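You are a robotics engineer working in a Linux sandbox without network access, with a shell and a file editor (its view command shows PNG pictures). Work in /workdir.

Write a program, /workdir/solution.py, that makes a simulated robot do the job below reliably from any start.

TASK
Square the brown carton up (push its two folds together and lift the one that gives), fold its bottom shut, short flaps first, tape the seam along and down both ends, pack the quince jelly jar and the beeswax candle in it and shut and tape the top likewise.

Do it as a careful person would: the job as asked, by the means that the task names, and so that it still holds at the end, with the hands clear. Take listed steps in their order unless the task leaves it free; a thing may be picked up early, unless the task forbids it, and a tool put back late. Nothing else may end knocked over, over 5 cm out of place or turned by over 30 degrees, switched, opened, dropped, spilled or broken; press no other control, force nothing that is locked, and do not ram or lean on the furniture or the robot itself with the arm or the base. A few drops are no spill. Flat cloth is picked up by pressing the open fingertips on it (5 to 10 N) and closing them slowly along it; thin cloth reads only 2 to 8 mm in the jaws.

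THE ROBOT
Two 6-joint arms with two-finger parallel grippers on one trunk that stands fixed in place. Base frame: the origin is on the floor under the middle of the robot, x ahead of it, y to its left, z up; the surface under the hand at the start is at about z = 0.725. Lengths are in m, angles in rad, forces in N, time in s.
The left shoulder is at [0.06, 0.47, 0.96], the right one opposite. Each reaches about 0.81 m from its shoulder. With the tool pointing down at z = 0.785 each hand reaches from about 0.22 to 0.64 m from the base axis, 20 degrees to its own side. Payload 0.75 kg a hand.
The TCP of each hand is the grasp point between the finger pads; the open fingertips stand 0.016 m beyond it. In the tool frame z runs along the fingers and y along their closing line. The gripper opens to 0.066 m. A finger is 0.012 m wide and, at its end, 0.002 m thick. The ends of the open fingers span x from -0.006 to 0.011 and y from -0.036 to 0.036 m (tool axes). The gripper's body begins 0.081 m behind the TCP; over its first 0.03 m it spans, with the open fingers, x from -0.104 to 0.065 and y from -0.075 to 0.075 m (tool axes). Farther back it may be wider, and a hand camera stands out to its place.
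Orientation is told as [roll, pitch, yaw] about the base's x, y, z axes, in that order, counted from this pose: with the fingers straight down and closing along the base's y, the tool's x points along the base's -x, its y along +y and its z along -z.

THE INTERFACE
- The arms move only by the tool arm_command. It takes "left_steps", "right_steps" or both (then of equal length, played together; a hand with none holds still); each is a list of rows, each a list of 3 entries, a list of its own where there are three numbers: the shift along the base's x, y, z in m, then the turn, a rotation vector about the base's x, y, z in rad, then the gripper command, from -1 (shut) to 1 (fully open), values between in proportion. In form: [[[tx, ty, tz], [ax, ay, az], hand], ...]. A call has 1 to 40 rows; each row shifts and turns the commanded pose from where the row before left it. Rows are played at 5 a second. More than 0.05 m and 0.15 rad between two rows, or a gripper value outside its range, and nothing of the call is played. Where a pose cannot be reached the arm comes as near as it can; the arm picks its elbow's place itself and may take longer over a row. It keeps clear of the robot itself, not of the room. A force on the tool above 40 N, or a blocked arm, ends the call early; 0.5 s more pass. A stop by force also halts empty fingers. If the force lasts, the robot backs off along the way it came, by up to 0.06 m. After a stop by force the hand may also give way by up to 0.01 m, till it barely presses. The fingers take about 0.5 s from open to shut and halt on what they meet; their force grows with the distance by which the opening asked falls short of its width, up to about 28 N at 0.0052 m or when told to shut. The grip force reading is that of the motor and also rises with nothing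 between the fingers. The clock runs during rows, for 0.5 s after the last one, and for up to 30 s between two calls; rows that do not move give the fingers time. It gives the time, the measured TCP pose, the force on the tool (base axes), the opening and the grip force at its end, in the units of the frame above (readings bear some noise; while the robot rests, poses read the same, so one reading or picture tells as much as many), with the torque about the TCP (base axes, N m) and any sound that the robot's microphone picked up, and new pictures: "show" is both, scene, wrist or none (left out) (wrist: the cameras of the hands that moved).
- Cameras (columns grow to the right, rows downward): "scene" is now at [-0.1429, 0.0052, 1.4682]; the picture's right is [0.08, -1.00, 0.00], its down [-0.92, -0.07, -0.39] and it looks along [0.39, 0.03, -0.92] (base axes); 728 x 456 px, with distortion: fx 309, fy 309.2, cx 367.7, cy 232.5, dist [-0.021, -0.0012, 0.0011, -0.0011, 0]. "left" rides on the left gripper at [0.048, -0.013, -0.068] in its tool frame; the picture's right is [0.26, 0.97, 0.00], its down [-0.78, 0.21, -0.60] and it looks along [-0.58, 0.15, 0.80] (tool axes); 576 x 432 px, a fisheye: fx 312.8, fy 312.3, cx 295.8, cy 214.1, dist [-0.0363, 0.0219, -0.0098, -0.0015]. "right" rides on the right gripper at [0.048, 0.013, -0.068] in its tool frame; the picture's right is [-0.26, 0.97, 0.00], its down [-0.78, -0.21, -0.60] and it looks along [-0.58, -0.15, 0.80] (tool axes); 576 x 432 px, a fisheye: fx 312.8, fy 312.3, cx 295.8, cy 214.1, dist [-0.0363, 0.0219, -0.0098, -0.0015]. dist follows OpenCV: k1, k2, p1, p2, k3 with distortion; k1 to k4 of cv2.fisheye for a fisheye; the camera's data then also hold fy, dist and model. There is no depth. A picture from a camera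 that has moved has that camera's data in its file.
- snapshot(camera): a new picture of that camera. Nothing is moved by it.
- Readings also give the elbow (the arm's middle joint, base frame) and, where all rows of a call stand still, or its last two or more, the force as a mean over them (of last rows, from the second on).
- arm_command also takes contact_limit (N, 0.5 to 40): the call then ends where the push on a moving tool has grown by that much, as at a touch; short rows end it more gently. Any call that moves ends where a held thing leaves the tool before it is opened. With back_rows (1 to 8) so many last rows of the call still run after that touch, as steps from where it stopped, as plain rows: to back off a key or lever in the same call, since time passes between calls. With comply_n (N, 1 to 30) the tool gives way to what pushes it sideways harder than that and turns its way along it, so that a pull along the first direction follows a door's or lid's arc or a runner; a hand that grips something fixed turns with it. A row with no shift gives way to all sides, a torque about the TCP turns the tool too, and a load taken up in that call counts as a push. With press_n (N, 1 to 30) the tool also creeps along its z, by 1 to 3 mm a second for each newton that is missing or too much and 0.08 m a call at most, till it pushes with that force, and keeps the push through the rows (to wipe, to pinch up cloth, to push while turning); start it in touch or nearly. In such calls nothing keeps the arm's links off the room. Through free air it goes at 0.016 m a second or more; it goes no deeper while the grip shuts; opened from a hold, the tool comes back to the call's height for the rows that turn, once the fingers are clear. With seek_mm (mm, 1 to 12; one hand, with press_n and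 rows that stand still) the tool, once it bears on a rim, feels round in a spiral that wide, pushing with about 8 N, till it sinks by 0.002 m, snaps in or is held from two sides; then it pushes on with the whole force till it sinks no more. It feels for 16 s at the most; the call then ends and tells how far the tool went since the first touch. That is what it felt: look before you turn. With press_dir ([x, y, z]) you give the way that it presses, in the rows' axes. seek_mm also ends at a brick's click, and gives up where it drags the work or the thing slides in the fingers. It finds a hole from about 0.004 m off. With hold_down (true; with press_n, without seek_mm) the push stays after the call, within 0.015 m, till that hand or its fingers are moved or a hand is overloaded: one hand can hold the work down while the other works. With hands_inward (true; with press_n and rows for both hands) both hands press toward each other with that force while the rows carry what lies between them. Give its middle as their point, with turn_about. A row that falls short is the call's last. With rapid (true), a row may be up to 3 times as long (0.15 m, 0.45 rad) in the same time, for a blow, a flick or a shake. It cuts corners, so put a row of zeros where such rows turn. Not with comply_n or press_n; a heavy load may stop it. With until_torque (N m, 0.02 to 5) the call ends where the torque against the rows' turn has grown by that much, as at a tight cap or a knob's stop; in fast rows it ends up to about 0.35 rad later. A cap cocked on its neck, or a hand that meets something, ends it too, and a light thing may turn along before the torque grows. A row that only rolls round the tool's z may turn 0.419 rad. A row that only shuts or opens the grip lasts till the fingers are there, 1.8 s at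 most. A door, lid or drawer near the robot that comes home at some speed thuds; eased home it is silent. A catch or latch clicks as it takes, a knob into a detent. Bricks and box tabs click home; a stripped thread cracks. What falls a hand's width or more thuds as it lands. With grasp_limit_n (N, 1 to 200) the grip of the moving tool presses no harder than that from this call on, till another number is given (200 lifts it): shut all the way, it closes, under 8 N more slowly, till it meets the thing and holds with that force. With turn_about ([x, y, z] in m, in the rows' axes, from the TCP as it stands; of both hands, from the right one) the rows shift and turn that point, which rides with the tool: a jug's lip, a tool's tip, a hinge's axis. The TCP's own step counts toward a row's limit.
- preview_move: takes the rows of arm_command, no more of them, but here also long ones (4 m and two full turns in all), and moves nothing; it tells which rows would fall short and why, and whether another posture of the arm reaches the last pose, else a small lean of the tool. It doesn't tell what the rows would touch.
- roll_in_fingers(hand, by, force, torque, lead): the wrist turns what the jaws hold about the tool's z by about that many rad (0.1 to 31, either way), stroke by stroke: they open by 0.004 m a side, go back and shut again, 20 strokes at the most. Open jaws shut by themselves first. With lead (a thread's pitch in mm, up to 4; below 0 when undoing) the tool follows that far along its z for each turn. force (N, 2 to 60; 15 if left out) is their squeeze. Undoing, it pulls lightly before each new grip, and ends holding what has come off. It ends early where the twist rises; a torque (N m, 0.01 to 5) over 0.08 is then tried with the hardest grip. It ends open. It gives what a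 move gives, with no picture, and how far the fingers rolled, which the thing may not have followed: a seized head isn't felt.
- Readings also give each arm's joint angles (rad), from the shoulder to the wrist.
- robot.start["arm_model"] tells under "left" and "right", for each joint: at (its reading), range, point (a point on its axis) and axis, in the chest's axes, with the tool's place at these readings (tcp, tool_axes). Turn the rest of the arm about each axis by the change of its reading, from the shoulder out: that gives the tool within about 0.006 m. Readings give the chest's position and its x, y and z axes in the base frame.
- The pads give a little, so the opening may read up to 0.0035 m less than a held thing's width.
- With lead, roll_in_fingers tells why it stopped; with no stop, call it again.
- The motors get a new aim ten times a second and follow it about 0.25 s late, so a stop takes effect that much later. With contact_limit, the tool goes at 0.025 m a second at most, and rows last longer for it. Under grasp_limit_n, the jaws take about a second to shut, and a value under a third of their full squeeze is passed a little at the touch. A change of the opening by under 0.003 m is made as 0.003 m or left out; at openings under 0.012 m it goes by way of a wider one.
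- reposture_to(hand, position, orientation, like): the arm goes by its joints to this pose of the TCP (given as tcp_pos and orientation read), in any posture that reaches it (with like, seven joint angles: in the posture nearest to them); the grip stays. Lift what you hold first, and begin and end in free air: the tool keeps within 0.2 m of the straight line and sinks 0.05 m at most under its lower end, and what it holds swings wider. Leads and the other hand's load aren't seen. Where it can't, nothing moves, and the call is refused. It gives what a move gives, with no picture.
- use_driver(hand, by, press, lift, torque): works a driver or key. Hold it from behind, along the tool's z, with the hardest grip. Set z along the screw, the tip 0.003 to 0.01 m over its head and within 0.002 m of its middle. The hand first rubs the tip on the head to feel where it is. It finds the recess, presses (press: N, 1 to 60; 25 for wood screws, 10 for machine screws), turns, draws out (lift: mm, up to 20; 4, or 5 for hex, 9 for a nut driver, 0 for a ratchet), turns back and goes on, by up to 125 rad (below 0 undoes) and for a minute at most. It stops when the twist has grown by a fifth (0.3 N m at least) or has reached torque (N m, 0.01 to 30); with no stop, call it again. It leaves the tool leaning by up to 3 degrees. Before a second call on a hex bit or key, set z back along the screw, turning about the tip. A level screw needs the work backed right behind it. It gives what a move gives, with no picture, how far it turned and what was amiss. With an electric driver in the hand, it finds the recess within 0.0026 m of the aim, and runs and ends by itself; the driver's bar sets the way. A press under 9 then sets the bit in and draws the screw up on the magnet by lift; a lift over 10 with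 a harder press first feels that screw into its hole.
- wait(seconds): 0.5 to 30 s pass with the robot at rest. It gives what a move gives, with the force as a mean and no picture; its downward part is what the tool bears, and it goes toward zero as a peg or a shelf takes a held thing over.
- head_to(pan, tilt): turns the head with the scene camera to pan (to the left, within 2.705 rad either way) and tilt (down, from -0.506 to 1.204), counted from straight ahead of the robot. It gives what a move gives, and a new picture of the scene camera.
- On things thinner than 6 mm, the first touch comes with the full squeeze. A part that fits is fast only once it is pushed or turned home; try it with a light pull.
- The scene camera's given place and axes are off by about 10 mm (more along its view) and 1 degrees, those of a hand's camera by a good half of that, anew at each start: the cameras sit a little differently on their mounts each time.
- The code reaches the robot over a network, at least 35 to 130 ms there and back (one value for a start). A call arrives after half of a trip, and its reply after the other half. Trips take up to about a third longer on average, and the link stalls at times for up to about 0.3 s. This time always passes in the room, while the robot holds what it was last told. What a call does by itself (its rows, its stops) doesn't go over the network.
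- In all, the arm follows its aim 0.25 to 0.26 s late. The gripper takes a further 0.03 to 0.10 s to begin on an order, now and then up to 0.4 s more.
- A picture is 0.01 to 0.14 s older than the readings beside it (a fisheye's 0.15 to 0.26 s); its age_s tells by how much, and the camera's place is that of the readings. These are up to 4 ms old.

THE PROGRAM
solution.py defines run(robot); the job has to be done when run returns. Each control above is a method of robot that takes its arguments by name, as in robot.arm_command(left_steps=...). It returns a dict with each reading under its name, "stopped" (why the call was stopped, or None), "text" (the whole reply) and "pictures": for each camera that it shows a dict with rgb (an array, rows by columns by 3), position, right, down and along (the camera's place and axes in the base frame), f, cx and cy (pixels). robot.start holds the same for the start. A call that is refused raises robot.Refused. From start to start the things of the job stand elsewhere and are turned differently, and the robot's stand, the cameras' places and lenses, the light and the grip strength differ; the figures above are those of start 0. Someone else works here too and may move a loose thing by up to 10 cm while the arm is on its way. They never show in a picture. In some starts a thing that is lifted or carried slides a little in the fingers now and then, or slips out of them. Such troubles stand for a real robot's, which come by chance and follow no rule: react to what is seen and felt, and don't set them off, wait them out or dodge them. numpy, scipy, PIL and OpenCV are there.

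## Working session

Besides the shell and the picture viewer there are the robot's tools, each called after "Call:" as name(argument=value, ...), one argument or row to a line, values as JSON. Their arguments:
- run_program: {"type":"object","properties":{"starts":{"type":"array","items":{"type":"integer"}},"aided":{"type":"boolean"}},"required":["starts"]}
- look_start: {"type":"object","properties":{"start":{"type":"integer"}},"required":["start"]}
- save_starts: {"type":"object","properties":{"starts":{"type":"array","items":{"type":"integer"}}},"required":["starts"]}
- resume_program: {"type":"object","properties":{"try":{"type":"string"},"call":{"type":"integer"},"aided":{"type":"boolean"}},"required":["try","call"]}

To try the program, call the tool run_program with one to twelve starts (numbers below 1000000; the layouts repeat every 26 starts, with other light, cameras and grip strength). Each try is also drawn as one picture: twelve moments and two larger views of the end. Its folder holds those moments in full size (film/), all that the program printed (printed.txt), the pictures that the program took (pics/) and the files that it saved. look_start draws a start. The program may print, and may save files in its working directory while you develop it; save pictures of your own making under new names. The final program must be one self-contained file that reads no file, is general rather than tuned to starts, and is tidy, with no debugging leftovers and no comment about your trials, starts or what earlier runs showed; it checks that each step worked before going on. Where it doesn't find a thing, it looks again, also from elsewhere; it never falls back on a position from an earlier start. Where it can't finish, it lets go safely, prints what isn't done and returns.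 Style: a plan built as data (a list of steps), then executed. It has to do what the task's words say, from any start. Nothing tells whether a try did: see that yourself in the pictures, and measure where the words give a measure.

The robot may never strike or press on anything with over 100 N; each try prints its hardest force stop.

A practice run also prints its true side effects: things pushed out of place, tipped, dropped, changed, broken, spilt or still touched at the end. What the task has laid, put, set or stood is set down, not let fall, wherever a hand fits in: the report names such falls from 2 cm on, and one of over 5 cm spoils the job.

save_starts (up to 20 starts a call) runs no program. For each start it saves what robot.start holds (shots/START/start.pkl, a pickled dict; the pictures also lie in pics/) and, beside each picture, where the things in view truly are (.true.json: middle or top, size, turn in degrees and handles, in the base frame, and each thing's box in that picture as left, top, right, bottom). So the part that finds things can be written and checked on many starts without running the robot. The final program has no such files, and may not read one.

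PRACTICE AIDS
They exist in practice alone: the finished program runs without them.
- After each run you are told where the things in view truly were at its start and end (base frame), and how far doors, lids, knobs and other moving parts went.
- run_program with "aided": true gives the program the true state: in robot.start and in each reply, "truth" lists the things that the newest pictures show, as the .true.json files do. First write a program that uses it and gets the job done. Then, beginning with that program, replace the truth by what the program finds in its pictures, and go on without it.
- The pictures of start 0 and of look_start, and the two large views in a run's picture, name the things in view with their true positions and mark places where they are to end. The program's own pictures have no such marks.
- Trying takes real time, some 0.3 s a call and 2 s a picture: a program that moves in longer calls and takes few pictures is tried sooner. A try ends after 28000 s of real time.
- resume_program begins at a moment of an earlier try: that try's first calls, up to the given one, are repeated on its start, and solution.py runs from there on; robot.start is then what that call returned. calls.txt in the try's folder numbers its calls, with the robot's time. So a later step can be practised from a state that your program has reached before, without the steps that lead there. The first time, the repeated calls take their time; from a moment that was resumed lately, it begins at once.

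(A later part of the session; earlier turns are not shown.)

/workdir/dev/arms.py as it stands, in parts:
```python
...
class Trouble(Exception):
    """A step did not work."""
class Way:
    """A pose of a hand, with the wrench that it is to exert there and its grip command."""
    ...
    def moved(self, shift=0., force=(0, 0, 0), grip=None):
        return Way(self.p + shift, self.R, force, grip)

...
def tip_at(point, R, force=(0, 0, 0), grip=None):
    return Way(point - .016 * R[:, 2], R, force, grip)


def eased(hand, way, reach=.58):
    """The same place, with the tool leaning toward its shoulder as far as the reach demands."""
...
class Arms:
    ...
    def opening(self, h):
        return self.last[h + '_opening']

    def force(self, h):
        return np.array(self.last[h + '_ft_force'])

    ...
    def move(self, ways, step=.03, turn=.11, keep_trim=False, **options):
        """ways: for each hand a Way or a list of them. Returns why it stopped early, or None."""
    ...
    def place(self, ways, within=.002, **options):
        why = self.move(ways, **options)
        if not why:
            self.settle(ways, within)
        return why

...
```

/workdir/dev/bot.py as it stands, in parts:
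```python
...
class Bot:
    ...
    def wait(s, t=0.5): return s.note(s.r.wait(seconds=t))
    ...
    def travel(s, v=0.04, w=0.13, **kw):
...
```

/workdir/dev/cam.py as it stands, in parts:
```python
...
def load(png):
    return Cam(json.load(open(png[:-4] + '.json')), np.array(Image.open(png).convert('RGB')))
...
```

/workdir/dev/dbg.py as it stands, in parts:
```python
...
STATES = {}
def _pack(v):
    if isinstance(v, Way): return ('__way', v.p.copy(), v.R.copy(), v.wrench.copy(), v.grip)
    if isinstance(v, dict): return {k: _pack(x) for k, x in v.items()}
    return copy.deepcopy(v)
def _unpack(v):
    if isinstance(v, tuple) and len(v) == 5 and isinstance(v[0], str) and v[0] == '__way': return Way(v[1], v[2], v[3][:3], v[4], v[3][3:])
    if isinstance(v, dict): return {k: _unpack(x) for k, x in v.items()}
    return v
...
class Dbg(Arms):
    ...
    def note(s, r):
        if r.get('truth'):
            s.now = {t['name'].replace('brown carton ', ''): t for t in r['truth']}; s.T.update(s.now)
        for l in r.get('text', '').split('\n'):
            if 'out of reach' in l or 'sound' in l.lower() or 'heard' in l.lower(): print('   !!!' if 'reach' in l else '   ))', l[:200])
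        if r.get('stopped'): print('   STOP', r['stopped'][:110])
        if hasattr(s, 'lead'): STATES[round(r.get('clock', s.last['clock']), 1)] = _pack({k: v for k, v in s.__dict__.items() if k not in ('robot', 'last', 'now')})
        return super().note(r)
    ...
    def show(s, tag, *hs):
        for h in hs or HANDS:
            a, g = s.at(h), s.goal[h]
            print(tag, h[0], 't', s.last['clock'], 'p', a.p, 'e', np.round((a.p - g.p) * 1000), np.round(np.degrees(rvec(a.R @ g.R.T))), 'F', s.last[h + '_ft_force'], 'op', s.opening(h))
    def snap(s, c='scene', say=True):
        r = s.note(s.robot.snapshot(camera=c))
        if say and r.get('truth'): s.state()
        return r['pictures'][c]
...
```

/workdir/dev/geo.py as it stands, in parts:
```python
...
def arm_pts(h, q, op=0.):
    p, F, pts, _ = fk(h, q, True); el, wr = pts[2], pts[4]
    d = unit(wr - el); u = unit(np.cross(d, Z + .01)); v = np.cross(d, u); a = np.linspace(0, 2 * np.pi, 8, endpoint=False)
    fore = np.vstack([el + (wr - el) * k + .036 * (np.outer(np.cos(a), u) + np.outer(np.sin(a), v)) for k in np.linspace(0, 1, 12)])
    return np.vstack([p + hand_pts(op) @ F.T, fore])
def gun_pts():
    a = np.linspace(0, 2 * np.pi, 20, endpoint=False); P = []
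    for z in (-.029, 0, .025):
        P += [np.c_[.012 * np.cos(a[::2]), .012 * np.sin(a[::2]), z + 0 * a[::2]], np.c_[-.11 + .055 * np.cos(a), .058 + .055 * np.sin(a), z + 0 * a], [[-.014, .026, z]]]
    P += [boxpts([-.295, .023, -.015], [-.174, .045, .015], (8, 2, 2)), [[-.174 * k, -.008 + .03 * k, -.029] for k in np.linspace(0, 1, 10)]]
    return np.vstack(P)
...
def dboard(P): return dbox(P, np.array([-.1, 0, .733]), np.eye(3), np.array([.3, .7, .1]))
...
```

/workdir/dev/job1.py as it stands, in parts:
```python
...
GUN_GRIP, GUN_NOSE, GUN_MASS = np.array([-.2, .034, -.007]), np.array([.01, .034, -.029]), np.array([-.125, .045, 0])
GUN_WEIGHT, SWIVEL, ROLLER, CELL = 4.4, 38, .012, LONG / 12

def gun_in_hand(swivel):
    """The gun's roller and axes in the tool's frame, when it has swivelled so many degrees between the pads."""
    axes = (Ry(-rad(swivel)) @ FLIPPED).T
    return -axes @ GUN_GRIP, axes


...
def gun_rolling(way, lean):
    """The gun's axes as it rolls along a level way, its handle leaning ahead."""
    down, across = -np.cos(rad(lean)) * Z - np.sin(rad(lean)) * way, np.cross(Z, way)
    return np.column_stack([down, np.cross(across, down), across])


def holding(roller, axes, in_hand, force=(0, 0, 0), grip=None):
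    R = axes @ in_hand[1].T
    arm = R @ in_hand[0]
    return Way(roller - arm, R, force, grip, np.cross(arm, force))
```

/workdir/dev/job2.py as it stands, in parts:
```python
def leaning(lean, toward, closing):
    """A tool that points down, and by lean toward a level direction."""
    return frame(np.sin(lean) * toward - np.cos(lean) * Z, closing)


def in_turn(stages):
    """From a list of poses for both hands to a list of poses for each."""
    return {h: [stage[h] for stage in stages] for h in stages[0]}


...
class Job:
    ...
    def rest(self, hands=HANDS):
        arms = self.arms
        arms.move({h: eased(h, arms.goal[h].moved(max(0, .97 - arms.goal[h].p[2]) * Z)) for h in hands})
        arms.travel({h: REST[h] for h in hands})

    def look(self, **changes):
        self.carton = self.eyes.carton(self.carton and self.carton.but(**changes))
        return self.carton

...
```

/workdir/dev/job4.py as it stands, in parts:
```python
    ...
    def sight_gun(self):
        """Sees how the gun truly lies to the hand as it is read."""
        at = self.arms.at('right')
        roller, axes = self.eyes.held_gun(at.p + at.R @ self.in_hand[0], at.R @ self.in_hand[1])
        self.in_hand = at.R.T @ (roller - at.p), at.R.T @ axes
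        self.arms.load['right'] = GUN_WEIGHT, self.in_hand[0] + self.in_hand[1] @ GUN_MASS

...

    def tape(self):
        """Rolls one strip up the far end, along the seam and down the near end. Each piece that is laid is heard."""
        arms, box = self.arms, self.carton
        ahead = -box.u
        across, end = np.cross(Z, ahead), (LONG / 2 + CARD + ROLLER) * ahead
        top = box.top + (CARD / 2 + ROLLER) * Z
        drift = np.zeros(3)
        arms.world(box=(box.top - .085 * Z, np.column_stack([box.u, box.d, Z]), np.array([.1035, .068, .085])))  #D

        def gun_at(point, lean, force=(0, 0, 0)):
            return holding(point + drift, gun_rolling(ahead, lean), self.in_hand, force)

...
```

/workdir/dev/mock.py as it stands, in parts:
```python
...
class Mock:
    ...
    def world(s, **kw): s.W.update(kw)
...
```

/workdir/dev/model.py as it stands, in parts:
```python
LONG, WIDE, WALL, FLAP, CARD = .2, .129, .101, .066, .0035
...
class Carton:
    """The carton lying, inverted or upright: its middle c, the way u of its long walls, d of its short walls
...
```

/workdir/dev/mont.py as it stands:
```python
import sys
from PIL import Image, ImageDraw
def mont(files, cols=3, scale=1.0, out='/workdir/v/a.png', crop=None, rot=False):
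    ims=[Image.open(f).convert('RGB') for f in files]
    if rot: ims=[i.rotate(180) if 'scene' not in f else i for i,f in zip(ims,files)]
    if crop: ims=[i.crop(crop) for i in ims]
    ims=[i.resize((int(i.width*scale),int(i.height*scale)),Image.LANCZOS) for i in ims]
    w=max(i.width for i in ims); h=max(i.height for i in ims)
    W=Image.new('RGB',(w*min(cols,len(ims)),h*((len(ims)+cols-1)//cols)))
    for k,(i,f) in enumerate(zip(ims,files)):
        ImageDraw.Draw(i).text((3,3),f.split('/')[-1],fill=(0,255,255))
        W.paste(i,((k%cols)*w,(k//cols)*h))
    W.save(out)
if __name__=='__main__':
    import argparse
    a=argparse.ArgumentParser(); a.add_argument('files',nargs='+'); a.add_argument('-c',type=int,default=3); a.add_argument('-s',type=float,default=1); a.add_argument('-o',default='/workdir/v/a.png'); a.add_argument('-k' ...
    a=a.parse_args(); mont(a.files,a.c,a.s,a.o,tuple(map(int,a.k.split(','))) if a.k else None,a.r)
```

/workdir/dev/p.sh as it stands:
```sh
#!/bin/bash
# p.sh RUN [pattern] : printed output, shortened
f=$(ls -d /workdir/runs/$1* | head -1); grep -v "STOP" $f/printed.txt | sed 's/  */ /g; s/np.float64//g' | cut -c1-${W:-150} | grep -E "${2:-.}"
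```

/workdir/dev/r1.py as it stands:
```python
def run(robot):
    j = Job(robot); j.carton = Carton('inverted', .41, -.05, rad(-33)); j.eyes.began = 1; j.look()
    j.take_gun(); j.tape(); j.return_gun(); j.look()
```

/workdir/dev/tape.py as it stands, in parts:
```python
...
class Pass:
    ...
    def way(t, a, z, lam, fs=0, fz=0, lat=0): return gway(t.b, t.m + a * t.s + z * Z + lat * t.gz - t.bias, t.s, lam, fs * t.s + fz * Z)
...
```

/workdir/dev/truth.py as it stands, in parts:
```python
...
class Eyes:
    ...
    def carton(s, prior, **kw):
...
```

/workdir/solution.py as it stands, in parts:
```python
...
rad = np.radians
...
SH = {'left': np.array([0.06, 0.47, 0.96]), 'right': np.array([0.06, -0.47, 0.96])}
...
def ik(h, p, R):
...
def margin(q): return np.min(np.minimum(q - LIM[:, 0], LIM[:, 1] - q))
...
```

View /workdir/v/a.png

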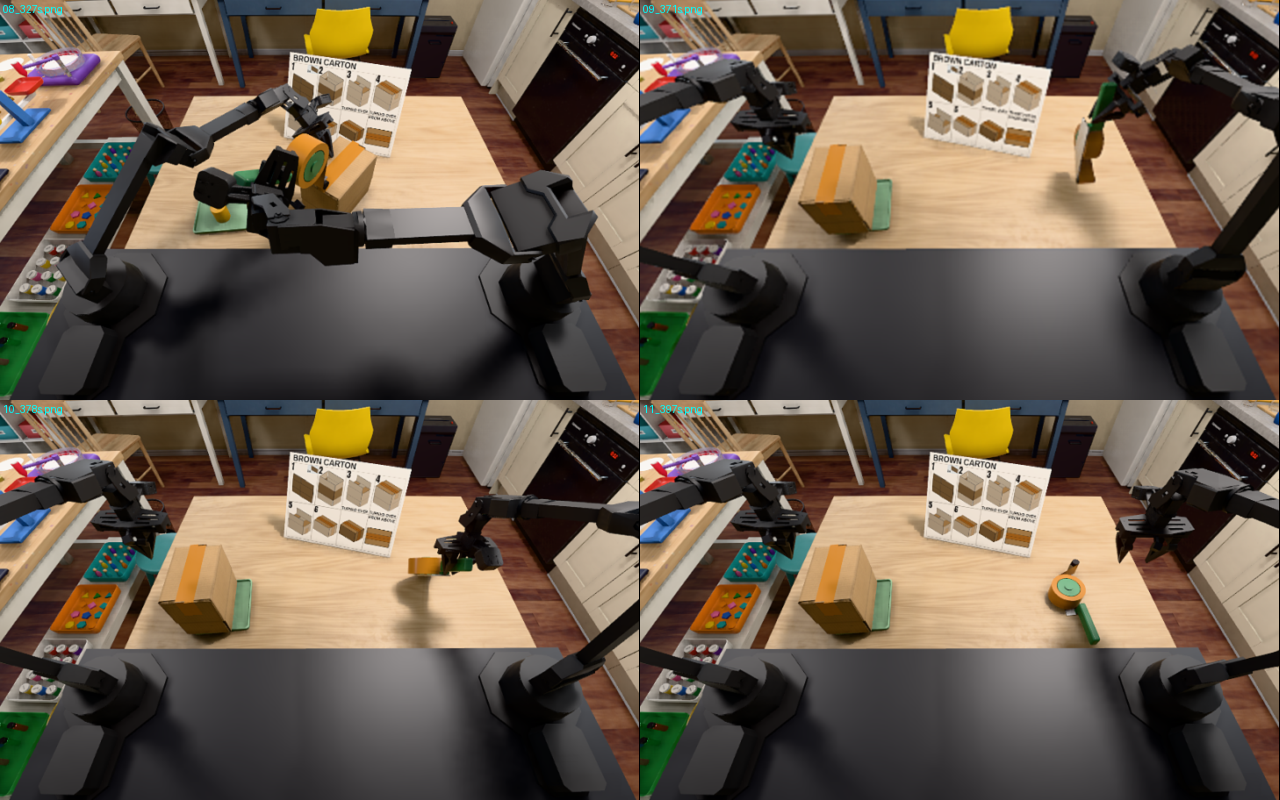

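```bash
cd /workdir/dev; ls -ld --time-style=full-iso ../runs/* | tail -14 | cut -c30-; for r in ../runs/05[5-9]* ../runs/06*; do echo $r $(tail -1 $r/calls.txt); done; python3 - <<'E'
import pickle, numpy as np
log=pickle.load(open('../runs/063_start0/log.pkl','rb'))
for n,kw,r in log[-22:-10]:
    print(n, [k for k in kw], r.get('clock'), r.get('left_tcp_pos'), r.get('left_ft_force'), r.get('left_opening'), r.get('heard'), r.get('stopped'))
E
./p.sh 063 | head -30
```

```text
 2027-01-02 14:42:00.504746523 +0000 ../runs/050_start1
 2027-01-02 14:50:52.784768973 +0000 ../runs/051_start1
 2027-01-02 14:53:33.788775764 +0000 ../runs/052_start1
 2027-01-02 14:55:56.004781763 +0000 ../runs/053_start1
 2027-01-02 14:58:26.716788120 +0000 ../runs/054_start1
 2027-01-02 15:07:04.152809944 +0000 ../runs/055_start1
 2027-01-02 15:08:46.640814267 +0000 ../runs/056_start0
 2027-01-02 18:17:49.345292683 +0000 ../runs/057_start1
 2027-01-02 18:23:22.497306735 +0000 ../runs/058_start1
 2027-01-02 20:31:44.793631605 +0000 ../runs/059_start0
 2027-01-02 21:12:14.245734075 +0000 ../runs/060_start0
 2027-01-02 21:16:03.293743736 +0000 ../runs/061_start0
 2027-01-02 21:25:56.417768753 +0000 ../runs/062_start0
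 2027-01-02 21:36:29.269795446 +0000 ../runs/063_start0
../runs/055_start1 222 348.1 s snapshot
../runs/056_start0 11 17.9 s snapshot
../runs/057_start1 209 290.3 s head_to
../runs/058_start1 242 335.5 s snapshot
../runs/059_start0 170 225.8 s snapshot
../runs/060_start0 179 221.2 s snapshot
../runs/061_start0 74 122.7 s snapshot
../runs/062_start0 115 197.0 s snapshot
../runs/063_start0 253 397.1 s snapshot
snapshot ['camera'] None None None None None None
arm_command ['right_steps'] 350.7 [0.4481, -0.0201, 0.911] [-2.3, 2.4, 22.0] 0.0 None None
arm_command ['right_steps'] 352.0 [0.4481, -0.0201, 0.911] [-1.4, 1.2, 22.4] 0.0 None None
arm_command ['right_steps'] 354.8 [0.4481, -0.0201, 0.911] [-1.4, 1.8, 22.6] 0.0 None None
arm_command ['right_steps'] 357.5 [0.4481, -0.02, 0.911] [-2.5, 2.3, 21.9] 0.0 None None
arm_command ['left_steps'] 361.8 [0.4791, 0.0229, 0.971] [4.4, -2.6, -2.2] 0.0 None None
arm_command ['left_steps'] 362.5 [0.4792, 0.0228, 0.973] [5.2, -3.3, -1.2] 0.0 None None
arm_command ['left_steps'] 366.5 [0.3537, 0.4172, 0.9963] [2.3, -1.0, 0.4] 0.0 None None
arm_command ['right_steps'] 371.3 [0.3538, 0.4179, 0.9961] [2.6, 0.9, 1.1] 0.0 None None
arm_command ['right_steps'] 372.2 [0.3538, 0.418, 0.9961] [2.9, 0.0, -0.1] 0.0 None None
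arm_command ['right_steps'] 373.0 [0.3538, 0.4179, 0.9961] [3.4, -0.3, 1.2] 0.0 None None
snapshot ['camera'] None None None None None None
 TRUE wall 87 b[108 103 91 89] t[0 0 5 -3] ton [0.364, -0.099, 0.841] y-36.0 t90
 carton inverted [ 0.406 -0.047 0.841] yaw -36.1 angle 87.0 [108. 103. 91. 89.]
grip r t 214.4 p [ 0.329 -0.369 0.747] e [2. 1. 0.] [-0. -1. -0.] F [-1.3, -2.0, 1.0] op 0.0218
 gun seen True off [ 6. -2. 8.] [-0. 0.4 -1.9]
 gun seen True off [-1. 5. -6.] [-0. 1.7 1.7]
press -105 -3 -64 F -7 -5 op 0.0226 [] 0
press -105 -4 -63 F -7 -5 op 0.0233 [] 0
press -113 -3 -63 F -9 -3 op 0.0233 [] 0
roll -112 -3 -64 F -8 -4 op 0.0237 [] 0
roll -110 -3 -57 F -5 -7 op 0.0237 [] 0
roll -110 -2 -50 F -6 -7 op 0.0237 [] 0
 )) heard: rip
roll -110 -3 -42 F -6 -6 op 0.0237 ['rip'] 1
roll -110 -4 -32 F -5 -7 op 0.0237 ['rip'] 1
 )) heard: rip
roll -110 -3 -25 F -6 -7 op 0.0237 ['rip'] 2
roll -110 -3 -16 F -6 -7 op 0.0237 ['rip'] 2
 )) heard: rip
roll -110 -3 -8 F -6 -6 op 0.0237 ['rip'] 3
lifted -129 -2 -1 F 2 -6 op 0.0218 ['rip'] 3
 gun seen True off [ 4. 6. -13.] [0.1 3.9 2. ]
press -98 7 3 F -2 -2 op 0.0218 ['rip'] 3
 )) heard: rip
press -98 3 8 F -3 3 op 0.0218 ['rip'] 4
press -98 2 12 F -2 5 op 0.0215 ['rip'] 4
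roll -98 1 13 F -2 5 op 0.0215 ['rip'] 4
 )) heard: rip
roll -89 1 13 F -1 4 op 0.0215 ['rip'] 5
roll -81 2 13 F -2 4 op 0.0215 ['rip'] 5
 )) heard: rip
```

```bash
cd /workdir/dev; cat t10.py; cat > t11.py <<'E'
import runpy, os, sys
os.system('./mk.sh model.py truth.py job1.py job2.py job3.py job4.py r1.py')
G = runpy.run_path('/workdir/solution.py'); globals().update(G)
from geo import *
GP = gun_pts()
for stance in ('inverted', 'upright'):
  for dx, dy, dyaw in ((0,0,0),(-.015,-.015,-5),(.015,.015,5),(-.015,.015,-5),(-.015,.015,5)):
    box = Carton(stance, .41+dx, -.05+dy, rad(-33+dyaw)); ahead = -box.u; end = (LONG/2+CARD+ROLLER)*ahead
    out=[]
    for lean in (52, 56, 60, 64, 68):
        res=[]
        for z in (0.015, -.06):
            pt = box.top + end + z*Z + .012*ahead; ax = gun_rolling(ahead, lean)
            w = holding(pt, ax, gun_in_hand(SWIVEL)); qs = ik('right', w.p, w.R)
            if not qs: res.append(None); continue
            q = qs[0]; P = arm_pts('right', q, .022); g = pt + GP @ ax.T
            res.append((np.linalg.norm(w.p - .2*w.R[:,2] - SH['right']), margin(q), dboard(P), dboard(g), q[4]))
        if None in res: out.append(f'{lean}: X'); continue
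        r = np.array(res); out.append('%d: r%.3f m%.2f b%.3f g%.3f' % (lean, r[:,0].max(), r[:,1].min(), r[:,2].min(), r[:,3].min()))
    print(stance[:3], dx, dy, dyaw, ' | '.join(out))
E
python3 t11.py
```

```text
exec(open('/workdir/solution.py').read())
import json,glob
guns={}
for i in range(26):
    for f in glob.glob(f'../shots/{i}/pics/*.true.json'):
        for t in json.load(open(f))['things']:
            if 'gun' in t['name']: guns[i]=t
print(len(guns))
def chk(stages, verbose=False):
  worst=[]
  for i,g in guns.items():
    yaw=rad(g['yaw']); roller=np.array(g['handles'][0])+Rz(yaw)@[.234,-.034,0]
    handle = roller + Rz(yaw) @ GUN_GRIP
    y2 = min(yaw, np.arctan2(*(handle - SH['right'])[1::-1]) - rad(12)); home=handle - Rz(y2) @ GUN_GRIP, y2
    ms=[];rs=[]
    for st in [(0,0,0),(20,0,0)]+stages:
        w=holding(*gun_raised(*home,*st),gun_in_hand(min(st[0],SWIVEL))); q=ik('right',w.p,w.R)
        ms.append(np.degrees(margin(q[0])) if q else -99); rs.append(np.linalg.norm(w.p-.2*w.R[:,2]-SH['right']))
        if verbose and i in (0,): print(st, w.p, np.degrees(q[0]).round() if q else None)
    worst.append((round(min(ms)),i,int(np.argmin(ms)),round(max(rs),3),round(np.degrees(yaw-y2))))
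  print(sorted(worst)[:8], max(w[3] for w in worst))
chk([(a, 0, 0) for a in np.linspace(SWIVEL + 5, 68, 5)] + [(75, -10, .02), (85, -45, .04), (90, -90, .06)],True)
chk([(45,0,0),(52,0,0),(58,0,0),(64,-3,.015),(72,-15,.035),(82,-45,.05),(90,-90,.06)],True)
print('---')
from geo import gun_pts, dbox, arm_pts, dboard
GP=gun_pts(); box=Carton('inverted',.41,-.05,rad(-33))
def chk2(stages):
  res=[]
  for i,g in guns.items():
    yaw=rad(g['yaw']); roller=np.array(g['handles'][0])+Rz(yaw)@[.234,-.034,0]
    handle = roller + Rz(yaw) @ GUN_GRIP
    y2 = min(yaw, np.arctan2(*(handle - SH['right'])[1::-1]) - rad(12)); home=handle - Rz(y2) @ GUN_GRIP, y2
    m=99;r=0;d=9
    for st in stages:
        o,A=gun_raised(*home,*st); w=holding(o,A,gun_in_hand(SWIVEL)); q=ik('right',w.p,w.R)
        m=min(m,np.degrees(margin(q[0])) if q else -99); r=max(r,np.linalg.norm(w.p-.2*w.R[:,2]-SH['right']))
        P=o+GP@A.T
        if q: P=np.vstack([P,arm_pts('right',q[0],.022)])
        d=min(d,dbox(P,box.top-.085*Z,np.column_stack([box.u,box.d,Z]),np.array([.1035,.068,.085])))
    res.append((m,r,d,i))
  res=np.array(res); print('margin',np.sort(res[:,0])[:4].round(),'reach',np.sort(res[:,1])[-3:],'gap',np.sort(res[:,2])[:3], res[np.argmin(res[:,2]),3])
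chk2([(45,0,0),(52,0,0),(58,0,0),(64,-3,.015),(72,-15,.035),(82,-45,.05),(90,-90,.06)])
chk2([(45,-4,0),(52,-10,0),(60,-20,0),(67,-33,.003),(74,-50,.02),(82,-70,.04),(90,-90,.06)])
chk2([(45,-3,0),(52,-8,0),(60,-15,0),(67,-26,.003),(74,-42,.025),(82,-66,.045),(90,-90,.06)])
chk2([(45,-3,0),(52,-8,0),(60,-15,0),(66,-26,.01),(73,-42,.035),(82,-66,.06),(90,-90,.07)])
inv 0 0 0 52: r0.521 m0.63 b0.108 g0.068 | 56: r0.525 m0.58 b0.093 g0.062 | 60: r0.528 m0.52 b0.078 g0.056 | 64: r0.531 m0.47 b0.063 g0.050 | 68: r0.535 m0.41 b0.047 g0.043
inv -0.015 -0.015 -5 52: r0.539 m0.57 b0.108 g0.065 | 56: r0.544 m0.51 b0.093 g0.060 | 60: r0.548 m0.45 b0.078 g0.054 | 64: r0.553 m0.39 b0.063 g0.047 | 68: r0.557 m0.33 b0.047 g0.041
inv 0.015 0.015 5 52: r0.503 m0.70 b0.108 g0.072 | 56: r0.505 m0.65 b0.093 g0.066 | 60: r0.507 m0.59 b0.078 g0.059 | 64: r0.509 m0.54 b0.063 g0.052 | 68: r0.511 m0.48 b0.047 g0.045
inv -0.015 0.015 -5 52: r0.567 m0.46 b0.108 g0.065 | 56: r0.572 m0.40 b0.093 g0.060 | 60: r0.577 m0.33 b0.078 g0.054 | 64: r0.582 m0.26 b0.063 g0.047 | 68: r0.586 m0.19 b0.047 g0.041
inv -0.015 0.015 5 52: r0.505 m0.69 b0.108 g0.060 | 56: r0.508 m0.64 b0.093 g0.056 | 60: r0.511 m0.58 b0.078 g0.050 | 64: r0.514 m0.53 b0.063 g0.045 | 68: r0.517 m0.47 b0.047 g0.039
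upr 0 0 0 52: r0.504 m0.53 b0.044 g0.019 | 56: r0.509 m0.47 b0.029 g0.011 | 60: r0.515 m0.41 b0.014 g0.003 | 64: r0.521 m0.35 b-0.001 g-0.004 | 68: r0.527 m0.28 b-0.017 g-0.008
upr -0.015 -0.015 -5 52: r0.522 m0.47 b0.044 g0.013 | 56: r0.529 m0.41 b0.029 g0.009 | 60: r0.536 m0.34 b0.014 g0.003 | 64: r0.543 m0.28 b-0.001 g-0.004 | 68: r0.549 m0.21 b-0.017 g-0.012
upr 0.015 0.015 5 52: r0.485 m0.59 b0.044 g0.023 | 56: r0.489 m0.53 b0.029 g0.015 | 60: r0.493 m0.47 b0.014 g0.007 | 64: r0.498 m0.41 b-0.001 g0.002 | 68: r0.503 m0.35 b-0.017 g-0.001
upr -0.015 0.015 -5 52: r0.551 m0.37 b0.044 g0.013 | 56: r0.558 m0.30 b0.029 g0.009 | 60: r0.565 m0.23 b0.014 g0.003 | 64: r0.572 m0.16 b-0.001 g-0.004 | 68: r0.579 m0.08 b-0.017 g-0.012
upr -0.015 0.015 5 52: r0.487 m0.58 b0.044 g0.005 | 56: r0.492 m0.52 b0.029 g-0.001 | 60: r0.497 m0.46 b0.014 g-0.007 | 64: r0.503 m0.40 b-0.001 g-0.014 | 68: r0.508 m0.34 b-0.017 g-0.018
```

```bash
cd /workdir/dev; mkdir -p old; mv e[0-9]*.py t[1-9].py bot.py box.py base0.py gun.py gun2.py tape.py md.py order.py old/ 2>/dev/null
python3 - <<'E'
s=open('job4.py').read()
i=s.index('    def tape(self):')
s=s[:i]+'''    def gun_at(self, point, lean, force=(0, 0, 0)):
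        return {'right': holding(point, gun_rolling(-self.carton.u, lean), self.in_hand, force)}

    def roller(self):
        at = self.arms.at('right')
        return at.p + at.R @ self.in_hand[0]

    def aim(self, point, lean):
        self.arms.place(self.gun_at(point, lean), .004, step=.015, turn=.07)
        self.sight_gun()

    def told(self, tag):  #D
        arms, ahead = self.arms, -self.carton.u; v = self.roller() - self.carton.top; F = arms.force('right')  #D
        print(tag, '%4.0f %3.0f %4.0f' % (v @ ahead * 1e3, v @ np.cross(Z, ahead) * 1e3, v[2] * 1e3), 'F %.0f %.0f' % (F @ ahead, F[2]), 'op', arms.opening('right'), arms.sounds[-1:], arms.sounds.count('rip'))  #D

    def roll(self, start, along, into, lean, length, force):
        """Rolls tape on from start, so far along. Each piece that sticks is heard; after a silent stretch
        the roller goes back and tries harder, then to the sides."""
        arms, stuck = self.arms, 0.
        for aside, harder in ((0, 0), (0, 2), (.009, 2), (-.009, 2), (.017, 2), (-.017, 2)):
            line, reached, push = start + aside * self.carton.d, stuck, (force + harder) * into
            arms.place(self.gun_at(line + reached * along - .012 * into, lean), step=.012, turn=.07)
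            heard, cuts = arms.sounds.count('rip'), arms.sounds.count('snap')
            arms.move(self.gun_at(line + reached * along, lean, push), step=.004)
            for _ in range(3):
                self.told('press')  #D
                gap = np.clip((self.roller() - line) @ into, -.01, .01)
                gap *= not self.eyes.mock  #D
                if abs(gap) < .003 or (gap > 0 and arms.sounds.count('rip') > heard):
                    break
                line = line + .8 * gap * into
                arms.move(self.gun_at(line + reached * along, lean, push), step=.004)
            while True:
                if self.eyes.mock: arms.sounds.append('rip')  #D
                self.told('roll')  #D
                if arms.sounds.count('rip') > heard:
                    heard, stuck = arms.sounds.count('rip'), reached
                if reached >= length or reached - stuck > 1.9 * CELL or arms.sounds.count('snap') > cuts:
                    break
                reached = min(length, reached + CELL / 2)
                arms.move(self.gun_at(line + reached * along, lean, push), step=.0045)
            arms.move(in_turn([self.gun_at(line + reached * along - up * into, lean) for up in (0, .012)]), step=.006)
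            self.told('lifted')  #D
            if length - stuck < 1.2 * CELL:
                return
            self.sight_gun()
        raise Trouble('the tape would not stick')

    def tape_far_end(self):
        box = self.carton
        self.arms.world(box=(box.top - .085 * Z, np.column_stack([box.u, box.d, Z]), np.array([.1035, .068, .085])))  #D
        self.arms.move(self.gun_at(box.on_seam(-.15) - .1 * box.d, -10), step=.02)
        self.aim(box.on_seam(-.145, .005), -10)
        self.roll(box.on_end(1, .052), Z, -box.u, -10, .048, 6)
        self.arms.move(self.gun_at(box.on_seam(-.126, .014), -10), step=.008)

    def tape_seam(self):
        """Once the first pieces keep the flaps down, the left hand makes way."""
        arms, box = self.arms, self.carton
        self.aim(box.on_seam(-.094, .012), -5)
        self.roll(box.on_seam(-.097), -box.u, -Z, -5, .045, 7)
        hand = arms.at('left')
        arms.move({'left': [hand, hand.moved(.02 * Z), hand.moved(.05 * Z - .06 * box.u + .14 * box.d)]}, step=.008)
        arms.travel({'left': Way([.34, .24, 1.], self.beside_seam(0)['left'].R, grip=0)})
        self.aim(box.on_seam(-.055, .012), 10)
        self.roll(box.on_seam(-.055), -box.u, -Z, 10, .11, 7)
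        self.aim(box.on_seam(.052, .014), NEAR_LEAN)
        self.roll(box.on_seam(.052), -box.u, -Z, NEAR_LEAN, .045, 6)

    def beside_seam(self, back, force=0.):
        box = self.carton
        R = leaning(rad(42), -box.d, box.u)
        return {'left': eased('left', tip_at(box.top + .015 * box.u + .042 * box.d + .002 * Z - back * R[:, 2], R, -force * Z, 0))}

    def tape_near_end(self):
        """The left hand keeps the carton in its place; the gun then tips back, so that its blade cuts."""
        arms, box = self.arms, self.carton
        arms.place(self.beside_seam(.04), .004)
        arms.move(in_turn([self.beside_seam(.004), self.beside_seam(0, 12)]), step=.006)
        arms.show('held', 'left'); arms.snap()  #D
        self.aim(box.on_seam(.128, .008), NEAR_LEAN)
        cuts = arms.sounds.count('snap')
        self.roll(box.on_end(-1, .006), -Z, box.u, NEAR_LEAN, .042, 5)
        arms.snap()  #D
        for out, down, lean in ((.02, .045, 40), (.05, .04, 30), (.055, -.035, 22)):
            arms.move(self.gun_at(box.on_end(-1, down) - out * box.u, lean), step=.008, turn=.06)
            self.told('cut')  #D
        if arms.sounds.count('snap') == cuts and not self.eyes.mock:
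            raise Trouble('the tape was not cut')
        arms.move(self.gun_at(box.on_seam(.14, .02) - .13 * box.d, 10), step=.015)
        arms.move(in_turn([self.beside_seam(0), self.beside_seam(.06)]), step=.008)
        self.look(taped=True)
        self.rest(['left'])
'''
open('job4.py','w').write(s)
s=open('model.py').read()
s+='''
    def on_seam(self, ahead, up=0.):
        """Where the roller's middle is when it rolls on the seam, so far toward the near end."""
        return self.top - ahead * self.u + (CARD / 2 + ROLLER + up) * Z

    def on_end(self, side, down):
        return self.top + side * (LONG / 2 + CARD + ROLLER) * self.u - down * Z
'''
open('model.py','w').write(s)
s=open('job1.py').read()
s=s.replace("GUN_WEIGHT, SWIVEL, ROLLER, CELL = 4.4, 38, .012, LONG / 12","GUN_WEIGHT, SWIVEL, NEAR_LEAN, ROLLER, CELL = 4.4, 38, 54, .012, LONG / 12")
open('job1.py','w').write(s)
s=open('dbg.py').read()
s=s.replace("    if isinstance(v, dict): return {k: _pack","    if type(v).__name__ == 'Carton': return ('__carton', {n: getattr(v, n) for n in ('stance', 'x', 'y', 'yaw', 'angle', 'flaps', 'taped')})\n    if isinstance(v, dict): return {k: _pack")
s=s.replace("    if isinstance(v, dict): return {k: _unpack","    if isinstance(v, tuple) and len(v) == 2 and isinstance(v[0], str) and v[0] == '__carton': return Carton(**v[1])\n    if isinstance(v, dict): return {k: _unpack")
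s=s.replace("if k not in ('robot', 'last', 'now')})","if k not in ('robot', 'last', 'now', 'job')})")
s+='''def play(robot, steps, **state):
    """Runs steps, and keeps the whole state after each, to be resumed from."""
    j = Job(robot); j.__dict__.update(_unpack(j.arms.__dict__.pop('jobstate', {}))); j.eyes.__dict__.update(_unpack(j.arms.__dict__.pop('eyestate', {}))); j.__dict__.update(state)
    if j.carton is not None: j.eyes.began = 1
    for st in steps:
        name, *args = st if isinstance(st, tuple) else (st,)
        print('==== STEP', name, *args, 't', j.arms.last['clock'])
        getattr(j, name)(*args)
        j.arms.wait(.5); t = round(j.arms.last['clock'], 1)
        STATES[t]['jobstate'] = _pack({k: v for k, v in j.__dict__.items() if k not in ('arms', 'eyes')})
        STATES[t]['eyestate'] = _pack({k: v for k, v in j.eyes.__dict__.items() if k not in ('arms', 'b', 'robot')})
        STATES[t]['after'] = name
    return j
'''
open('dbg.py','w').write(s)
E
cat > res.py <<'E'
"""python3 res.py RUN [STEPNAME|CALL] -> ord.py with the state after that step; without, lists the steps"""
import sys, pickle, glob
run = glob.glob('/workdir/runs/' + sys.argv[1] + '*')[0]
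calls = [(int(l.split()[0]), float(l.split()[1]), l.split()[3]) for l in open(run + '/calls.txt') if l.split()[0].isdigit()]
S = pickle.load(open(run + '/states.pkl', 'rb'))
def call_at(t): return min((c for c in calls if c[2] == 'wait'), key=lambda c: abs(c[1] - t))[0]
if len(sys.argv) < 3:
    print([(v['after'], t, call_at(t)) for t, v in S.items() if 'after' in v]); sys.exit()
if sys.argv[2].isdigit(): t = [c[1] for c in calls if c[0] == int(sys.argv[2])][0]; k = min(S, key=lambda x: abs(x - t)); n = sys.argv[2]
else: k = [t for t, v in S.items() if v.get('after') == sys.argv[2]][-1]; n = call_at(k)
print('try', run.split('/')[-1], 'call', n, 't', k); open('/workdir/dev/ord.py', 'w').write('RESUME = %r\n' % pickle.dumps(S[k]))
E
python3 res.py 062 115
cat > r1.py <<'E'
def run(robot):
    play(robot, ['look', 'take_gun', 'tape_far_end', 'tape_seam', 'tape_near_end', 'return_gun', 'look'], carton=Carton('inverted', .41, -.05, rad(-33)))
E
./mk.sh ord.py model.py truth.py job1.py job2.py job3.py job4.py r1.py; python3 mock.py ../runs/062_start0 -1 | grep -E '##|!!!|STEP|Error|Trouble'
```

```text
try 062_start0 call 115 t 196.9
==== STEP look t 196.9
==== STEP take_gun t 196.9
==== STEP tape_far_end t 222.8
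   ## near roll:818 {'gun-box': -0.005}
   ## near roll:835 {'gun-box': 0.005}
   ## near roll:835 {'gun-box': 0.014}
==== STEP tape_seam t 241.2
   ## near tape_seam:857 {'left-box': 0.003}
   ## near roll:818 {'gun-box': 0.012}
==== STEP tape_near_end t 295.9
   ## near tape_near_end:873 {'left-box': 0.008}
   ## near roll:835 {'gun-box': 0.014}
   ## near roll:835 {'gun-box': 0.013}
   ## near roll:835 {'gun-box': 0.013}
   ## near roll:835 {'gun-box': 0.013}
   ## near roll:835 {'gun-box': 0.013}
   ## near roll:835 {'gun-box': 0.013}
   ## near tape_near_end:885 {'left-box': 0.01}
==== STEP return_gun t 330.1
   ## near return_gun:784 {'gun-table': 0.0}
   ## near set_grip:224 {'gun-table': 0.001}
   ## near return_gun:787 {'right-board': 0.01, 'gun-table': -0.135}
   ## near set_grip:224 {'right-board': 0.01, 'gun-table': -0.135}
==== STEP look t 358.4
```

Call:
resume_program(
  try="062_start0",
  call=115,
  aided=true,
)

```text
start 0: the program ran to its end; ended at 389 s after 138 calls; force stops 0; side effects: none; picture: runs/064_start0/film.png
truly, at the start (base frame, m): brown carton middle [0.354, 0.005, 0.727], turned -75.0 degrees; quince jelly jar middle [0.427, 0.326, 0.763], turned -84.0 degrees; brown carton inside top [0.311, -0.007, 0.793], turned -75.0 degrees; beeswax candle middle [0.337, 0.317, 0.76], turned 6.0 degrees; brown carton left bottom flap middle [0.268, 0.018, 0.733], turned to 0.0 degrees (shut 90.0, open 0.0); brown carton front bottom flap middle [0.273, -0.017, 0.727], turned to 0.0 degrees (shut 90.0, open 0.0); brown carton left wall middle [0.345, 0.039, 0.733], turned to 2.0 degrees (shut 90.0, open 0.0); brown carton back bottom flap middle [0.306, -0.142, 0.735], turned to 0.0 degrees (shut 90.0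, open 0.0); brown carton left top flap middle [0.423, 0.059, 0.733], turned to 0.0 degrees (shut 90.0, open 0.0); brown carton back wall middle [0.387, -0.121, 0.735], turned to 178.0 degrees (shut 90.0, open 0.0); brown carton front top flap middle [0.435, 0.026, 0.727], turned to 0.0 degrees (shut 90.0, open 0.0); gift tray middle [0.382, 0.321, 0.732], turned -84.0 degrees; brown carton back top flap middle [0.468, -0.1, 0.735], turned to 0.0 degrees (shut 90.0, open 0.0); green tape gun middle [0.383, -0.346, 0.754], turned 7.0 degrees
truly, at the end (base frame, m): brown carton middle [0.365, -0.094, 0.841], turned -36.0 degrees; quince jelly jar middle [0.427, 0.326, 0.763], turned -84.0 degrees; brown carton inside top [0.404, -0.04, 0.886], turned -36.0 degrees; beeswax candle middle [0.337, 0.317, 0.76], turned 6.0 degrees; green tape gun middle [0.378, -0.349, 0.754], turned 6.0 degrees; gift tray middle [0.382, 0.321, 0.732], turned -84.0 degrees; brown carton front bottom flap middle [0.384, -0.067, 0.892], turned to 90.8 degrees (shut 90.0, open 0.0); brown carton right bottom flap middle [0.464, -0.082, 0.881], turned to 103.2 degrees (shut 90.0, open 0.0); brown carton right wall middle [0.489, -0.102, 0.841], turned to 87.2 degrees (shut 90.0, open 0.0); brown carton front top flap middle [0.365, -0.094, 0.758], turned to 1.3 degrees (shut 90.0, open 0.0); brown carton right top flap middle [0.489, -0.102, 0.762], turned to 0.0 degrees (shut 90.0, open 0.0); brown carton back bottom flap middle [0.429, -0.017, 0.892], turned to 89.9 degrees (shut 90.0, open 0.0); brown carton left bottom flap middle [0.349, -0.002, 0.88], turned to 105.2 degrees (shut 90.0, open 0.0); brown carton left wall middle [0.324, 0.018, 0.841], turned to 87.2 degrees (shut 90.0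, open 0.0)
truly, parts that move: brown carton left bottom flap turns from 90 (shut) to 0 (open) degrees: 0 at the start, 0 to 111.3 on the way, 105.2 at the end; brown carton front bottom flap turns from 90 (shut) to 0 (open) degrees: 0 at the start, 0 to 91 on the way, 90.8 at the end; brown carton left wall turns from 90 (shut) to 0 (open) degrees: 2 at the start, 2 to 87.2 on the way, 87.2 at the end; brown carton back bottom flap turns from 90 (shut) to 0 (open) degrees: 0 at the start, 0 to 89.9 on the way, 89.9 at the end; brown carton left top flap turns from 90 (shut) to 0 (open) degrees: 0 at the start, 0 to 0 on the way, -0 at the end; brown carton back wall turns from 90 (shut) to 0 (open) degrees: 178 at the start, 92.8 to 178 on the way, 92.8 at the end; brown carton front top flap turns from 90 (shut) to 0 (open) degrees: 0 at the start, 0 to 5.2 on the way, 1.3 at the end; brown carton back top flap turns from 90 (shut) to 0 (open) degrees: 0 at the start, 0 to 0 on the way, 0 at the end
 op 0.0215 ['rip'] 14
roll   83  -0   15 F -3 0 op 0.0215 ['rip'] 14
   )) heard: rip
roll   94  -0   15 F -4 -1 op 0.0215 ['rip'] 15
roll   97   0   14 F -3 1 op 0.0215 ['rip'] 15
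lifted   99  -0   24 F 1 -6 op 0.0215 ['rip'] 15
==== STEP tape_near_end t 307.2
held l t 314.0 p [ 0.454 -0.01   0.918] e [ 5.  4. 13.] [-1.  0.  1.] F [1.5, 0.6, 18.8] op 0.0322
   TRUE wall 87 b[108 103 91 90] t[0 0 3 ?] ton [0.365, -0.097, 0.841] y-36.0 t90
   gun seen True off [ 1. -0. -1.] [-0.   0.5  0. ]
press  106  -1   -9 F 7 -4 op 0.0218 ['rip'] 15
press  100  -1  -11 F 8 -4 op 0.0226 ['rip'] 15
press   95  -1  -11 F 7 -4 op 0.0229 ['rip'] 15
   )) heard: rip
roll   94  -2  -11 F 8 -4 op 0.0229 ['rip'] 16
roll   93   0  -21 F 5 -3 op 0.0229 ['rip'] 16
roll   93   1  -25 F 5 -2 op 0.0229 ['rip'] 16
roll   93  -1  -30 F 5 -2 op 0.0229 ['rip'] 16
roll   93  -1  -38 F 5 -2 op 0.0229 ['rip'] 16
lifted  109   1  -38 F -2 -5 op 0.0229 ['rip'] 16
   gun seen True off [ -4. -25.   8.] [ 0.2 -2.2 -7. ]
   )) heard: rip
press  108  -2  -10 F 9 -5 op 0.0233 ['rip'] 17
roll  108  -2  -10 F 9 -5 op 0.0233 ['rip'] 17
roll  108  -1  -17 F 7 -3 op 0.0233 ['rip'] 17
roll  107  -2  -21 F 5 -2 op 0.0237 ['rip'] 17
roll  107  -1  -29 F 5 -3 op 0.0237 ['rip'] 17
   )) heard: rip
roll  107  -1  -37 F 6 -3 op 0.0237 ['rip'] 18
roll  107  -1  -44 F 6 -3 op 0.0237 ['rip'] 18
roll  107  -1  -45 F 6 -4 op 0.0237 ['rip'] 18
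lifted  128   0  -46 F -2 -3 op 0.0237 ['rip'] 18
   TRUE wall 87 b[106 103 91 90] t[0 0 3 ?] ton [0.365, -0.097, 0.841] y-36.0 t90
cut  135  -1  -50 F 5 -4 op 0.0233 ['rip'] 18
cut  166  -2  -43 F 3 -6 op 0.0233 ['rip'] 18
   )) heard: snap
cut  171   0   30 F 0 -5 op 0.0229 ['snap'] 18
   TRUE wall 87 b[105 103 91 90] t[0 0 1 ?] ton [0.365, -0.094, 0.841] y-36.0 t90
   carton inverted [ 0.406 -0.042  0.841] yaw -35.6 angle 87.2 [105. 103.  91.  90.]
==== STEP return_gun t 355.6
   gun seen True off [13. 12. -5.] [-0.2  1.4  2. ]
nose down r t 367.4 p [ 0.383 -0.357  0.892] e [-3. -1.  3.] [-0.  2.  1.] F [2.1, 0.9, -2.0] op 0.0222
   TRUE wall 87 b[105 103 91 90] t[0 0 1 ?] ton [0.365, -0.094, 0.841] y-36.0 t90
down r t 372.8 p [ 0.321 -0.374  0.752] e [-6. -4.  5.] [-0.  1. -0.] F [1.5, 0.2, 0.0] op 0.0218
   TRUE wall 87 b[105 103 91 90] t[0 0 1 ?] ton [0.365, -0.094, 0.841] y-36.0 t90
==== STEP look t 387.4
   TRUE wall 87 b[105 103 91 90] t[? 0 1 ?] ton [0.365, -0.094, 0.841] y-36.0 t90
   carton inverted [ 0.406 -0.042  0.841] yaw -35.6 angle 87.2 [105. 103.  91.  90.]
```

```bash
cd /workdir/dev; ./p.sh 064 | head -90; ls ../runs/064_start0/pics | tr '\n' ' '; python3 res.py 064
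```

```text
==== STEP look t 197.0
 TRUE wall 87 b[108 103 91 89] t[0 0 5 ?] ton [0.364, -0.099, 0.841] y-36.0 t90
 carton inverted [ 0.406 -0.047 0.841] yaw -36.1 angle 87.0 [108. 103. 91. 89.]
==== STEP take_gun t 198.1
grip r t 215.5 p [ 0.328 -0.369 0.747] e [2. 0. 0.] [ 0. -0. -0.] F [-0.8, -1.0, 1.7] op 0.0218
 gun seen True off [ 8. -0. 9.] [-0. 0. -1.4]
==== STEP tape_far_end t 226.7
 gun seen True off [-2. 2. -7.] [-0. 2.2 1. ]
press -110 -1 -56 F -7 -3 op 0.0222 [] 0
press -107 -0 -55 F -8 -3 op 0.0222 [] 0
press -105 -1 -55 F -7 -5 op 0.0226 [] 0
roll -103 -1 -54 F -7 -4 op 0.0226 [] 0
 )) heard: rip
roll -101 -0 -45 F -4 -5 op 0.0229 ['rip'] 1
roll -100 0 -40 F -4 -6 op 0.0229 ['rip'] 1
 )) heard: rip
roll -100 -1 -32 F -7 -5 op 0.0229 ['rip'] 2
roll -100 -1 -25 F -4 -7 op 0.0229 ['rip'] 2
roll -100 -2 -16 F -4 -6 op 0.0229 ['rip'] 2
 )) heard: rip
roll -100 -2 -10 F -6 -7 op 0.0229 ['rip'] 3
lifted -119 -1 -1 F 3 -5 op 0.0218 ['rip'] 3
==== STEP tape_seam t 250.1
 gun seen True off [ 4. 5. -15.] [0. 4.3 1.8]
 )) heard: rip
press -102 3 11 F -3 3 op 0.0218 ['rip'] 4
roll -102 3 11 F -3 3 op 0.0218 ['rip'] 4
roll -93 2 11 F -3 3 op 0.0215 ['rip'] 4
 )) heard: rip
roll -85 1 11 F -2 3 op 0.0215 ['rip'] 5
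roll -77 2 11 F -1 3 op 0.0215 ['rip'] 5
 )) heard: rip
roll -69 3 11 F -2 2 op 0.0215 ['rip'] 6
roll -62 3 11 F -2 3 op 0.0215 ['rip'] 6
roll -59 3 11 F -3 2 op 0.0215 ['rip'] 6
lifted -53 -0 30 F 1 -6 op 0.0215 ['rip'] 6
 gun seen True off [-2. -3. -3.] [ 0. 0.7 -0.6]
press -57 4 13 F -1 3 op 0.0215 ['rip'] 6
roll -57 4 13 F -1 3 op 0.0215 ['rip'] 6
 )) heard: rip
roll -52 4 12 F -1 3 op 0.0215 ['rip'] 7
roll -45 3 12 F -1 3 op 0.0215 ['rip'] 7
roll -38 3 13 F -1 3 op 0.0215 ['rip'] 7
 )) heard: rip
roll -29 5 13 F -1 1 op 0.0215 ['rip'] 8
 )) heard: rip
roll -20 4 13 F -1 1 op 0.0215 ['rip'] 9
roll -11 4 12 F -1 2 op 0.0215 ['rip'] 9
 )) heard: rip
roll -4 5 12 F -1 2 op 0.0215 ['rip'] 10
roll 6 5 13 F -1 1 op 0.0215 ['rip'] 10
 )) heard: rip
roll 14 6 12 F 0 1 op 0.0215 ['rip'] 11
roll 25 5 12 F -1 -1 op 0.0215 ['rip'] 11
 )) heard: rip
roll 30 4 12 F -1 -0 op 0.0215 ['rip'] 12
roll 39 4 13 F -1 0 op 0.0215 ['rip'] 12
 )) heard: rip
roll 48 3 13 F -1 -0 op 0.0215 ['rip'] 13
roll 49 3 13 F -1 -1 op 0.0215 ['rip'] 13
lifted 53 2 27 F -1 -6 op 0.0215 ['rip'] 13
 gun seen True off [-8. -5. -2.] [ 0. 0.8 -1.4]
press 54 -1 16 F 1 2 op 0.0218 ['rip'] 13
roll 54 -1 16 F 1 2 op 0.0218 ['rip'] 13
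roll 56 1 15 F -3 -1 op 0.0215 ['rip'] 13
roll 65 -0 15 F -4 -0 op 0.0215 ['rip'] 13
 )) heard: rip
roll 75 -1 15 F -4 -0 op 0.0215 ['rip'] 14
roll 83 -0 15 F -3 0 op 0.0215 ['rip'] 14
 )) heard: rip
roll 94 -0 15 F -4 -1 op 0.0215 ['rip'] 15
roll 97 0 14 F -3 1 op 0.0215 ['rip'] 15
lifted 99 -0 24 F 1 -6 op 0.0215 ['rip'] 15
==== STEP tape_near_end t 307.2
held l t 314.0 p [ 0.454 -0.01 0.918] e [ 5. 4. 13.] [-1. 0. 1.] F [1.5, 0.6, 18.8] op 0.0322
 TRUE wall 87 b[108 103 91 90] t[0 0 3 ?] ton [0.365, -0.097, 0.841] y-36.0 t90
 gun seen True off [ 1. -0. -1.] [-0. 0.5 0. ]
press 106 -1 -9 F 7 -4 op 0.0218 ['rip'] 15
press 100 -1 -11 F 8 -4 op 0.0226 ['rip'] 15
press 95 -1 -11 F 7 -4 op 0.0229 ['rip'] 15
 )) heard: rip
roll 94 -2 -11 F 8 -4 op 0.0229 ['rip'] 16
roll 93 0 -21 F 5 -3 op 0.0229 ['rip'] 16
roll 93 1 -25 F 5 -2 op 0.0229 ['rip'] 16
roll 93 -1 -30 F 5 -2 op 0.0229 ['rip'] 16
roll 93 -1 -38 F 5 -2 op 0.0229 ['rip'] 16
lifted 109 1 -38 F -2 -5 op 0.0229 ['rip'] 16
 gun seen True off [ -4. -25. 8.] [ 0.2 -2.2 -7. ]
 )) heard: rip
press 108 -2 -10 F 9 -5 op 0.0233 ['rip'] 17
144_scene.json 144_scene.png 145_scene.json 145_scene.png 147_scene.json 147_scene.png 149_scene.json 149_scene.png 159_scene.json 159_scene.png 165_scene.json 165_scene.png 185_scene.json 185_scene.png 200_scene.json 200_scene.png 220_scene.json 220_scene.png 238_scene.json 238_scene.png 241_scene.json 241_scene.png 252_scene.json 252_scene.png 262_scene.json 262_scene.png 268_scene.json 268_scene.png 275_scene.json 275_scene.png 277_scene.json 277_scene.png 280_scene.json 280_scene.png 286_scene.json 286_scene.png [('take_gun', 226.7, 130), ('tape_far_end', 250.1, 151), ('tape_seam', 307.2, 199), ('tape_near_end', 355.6, 237), ('look', 388.5, 253)]
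```

```bash
cd /workdir/dev; cat ../runs/*/printed.txt | grep -i "heard" | sed 's/^ *//' | sort | uniq -c | sort -rn | head -20; python3 mont.py ../runs/064_start0/pics/{241,262,275,286}_scene.png -c 2 -s 3 -k 270,110,480,260
```

```text
     82 )) heard: rip
     10 )) heard: snap
      2 )) heard: rip, rip
      1 )) heard: thud
      1 )) heard: rip, rip, rip, rip
```

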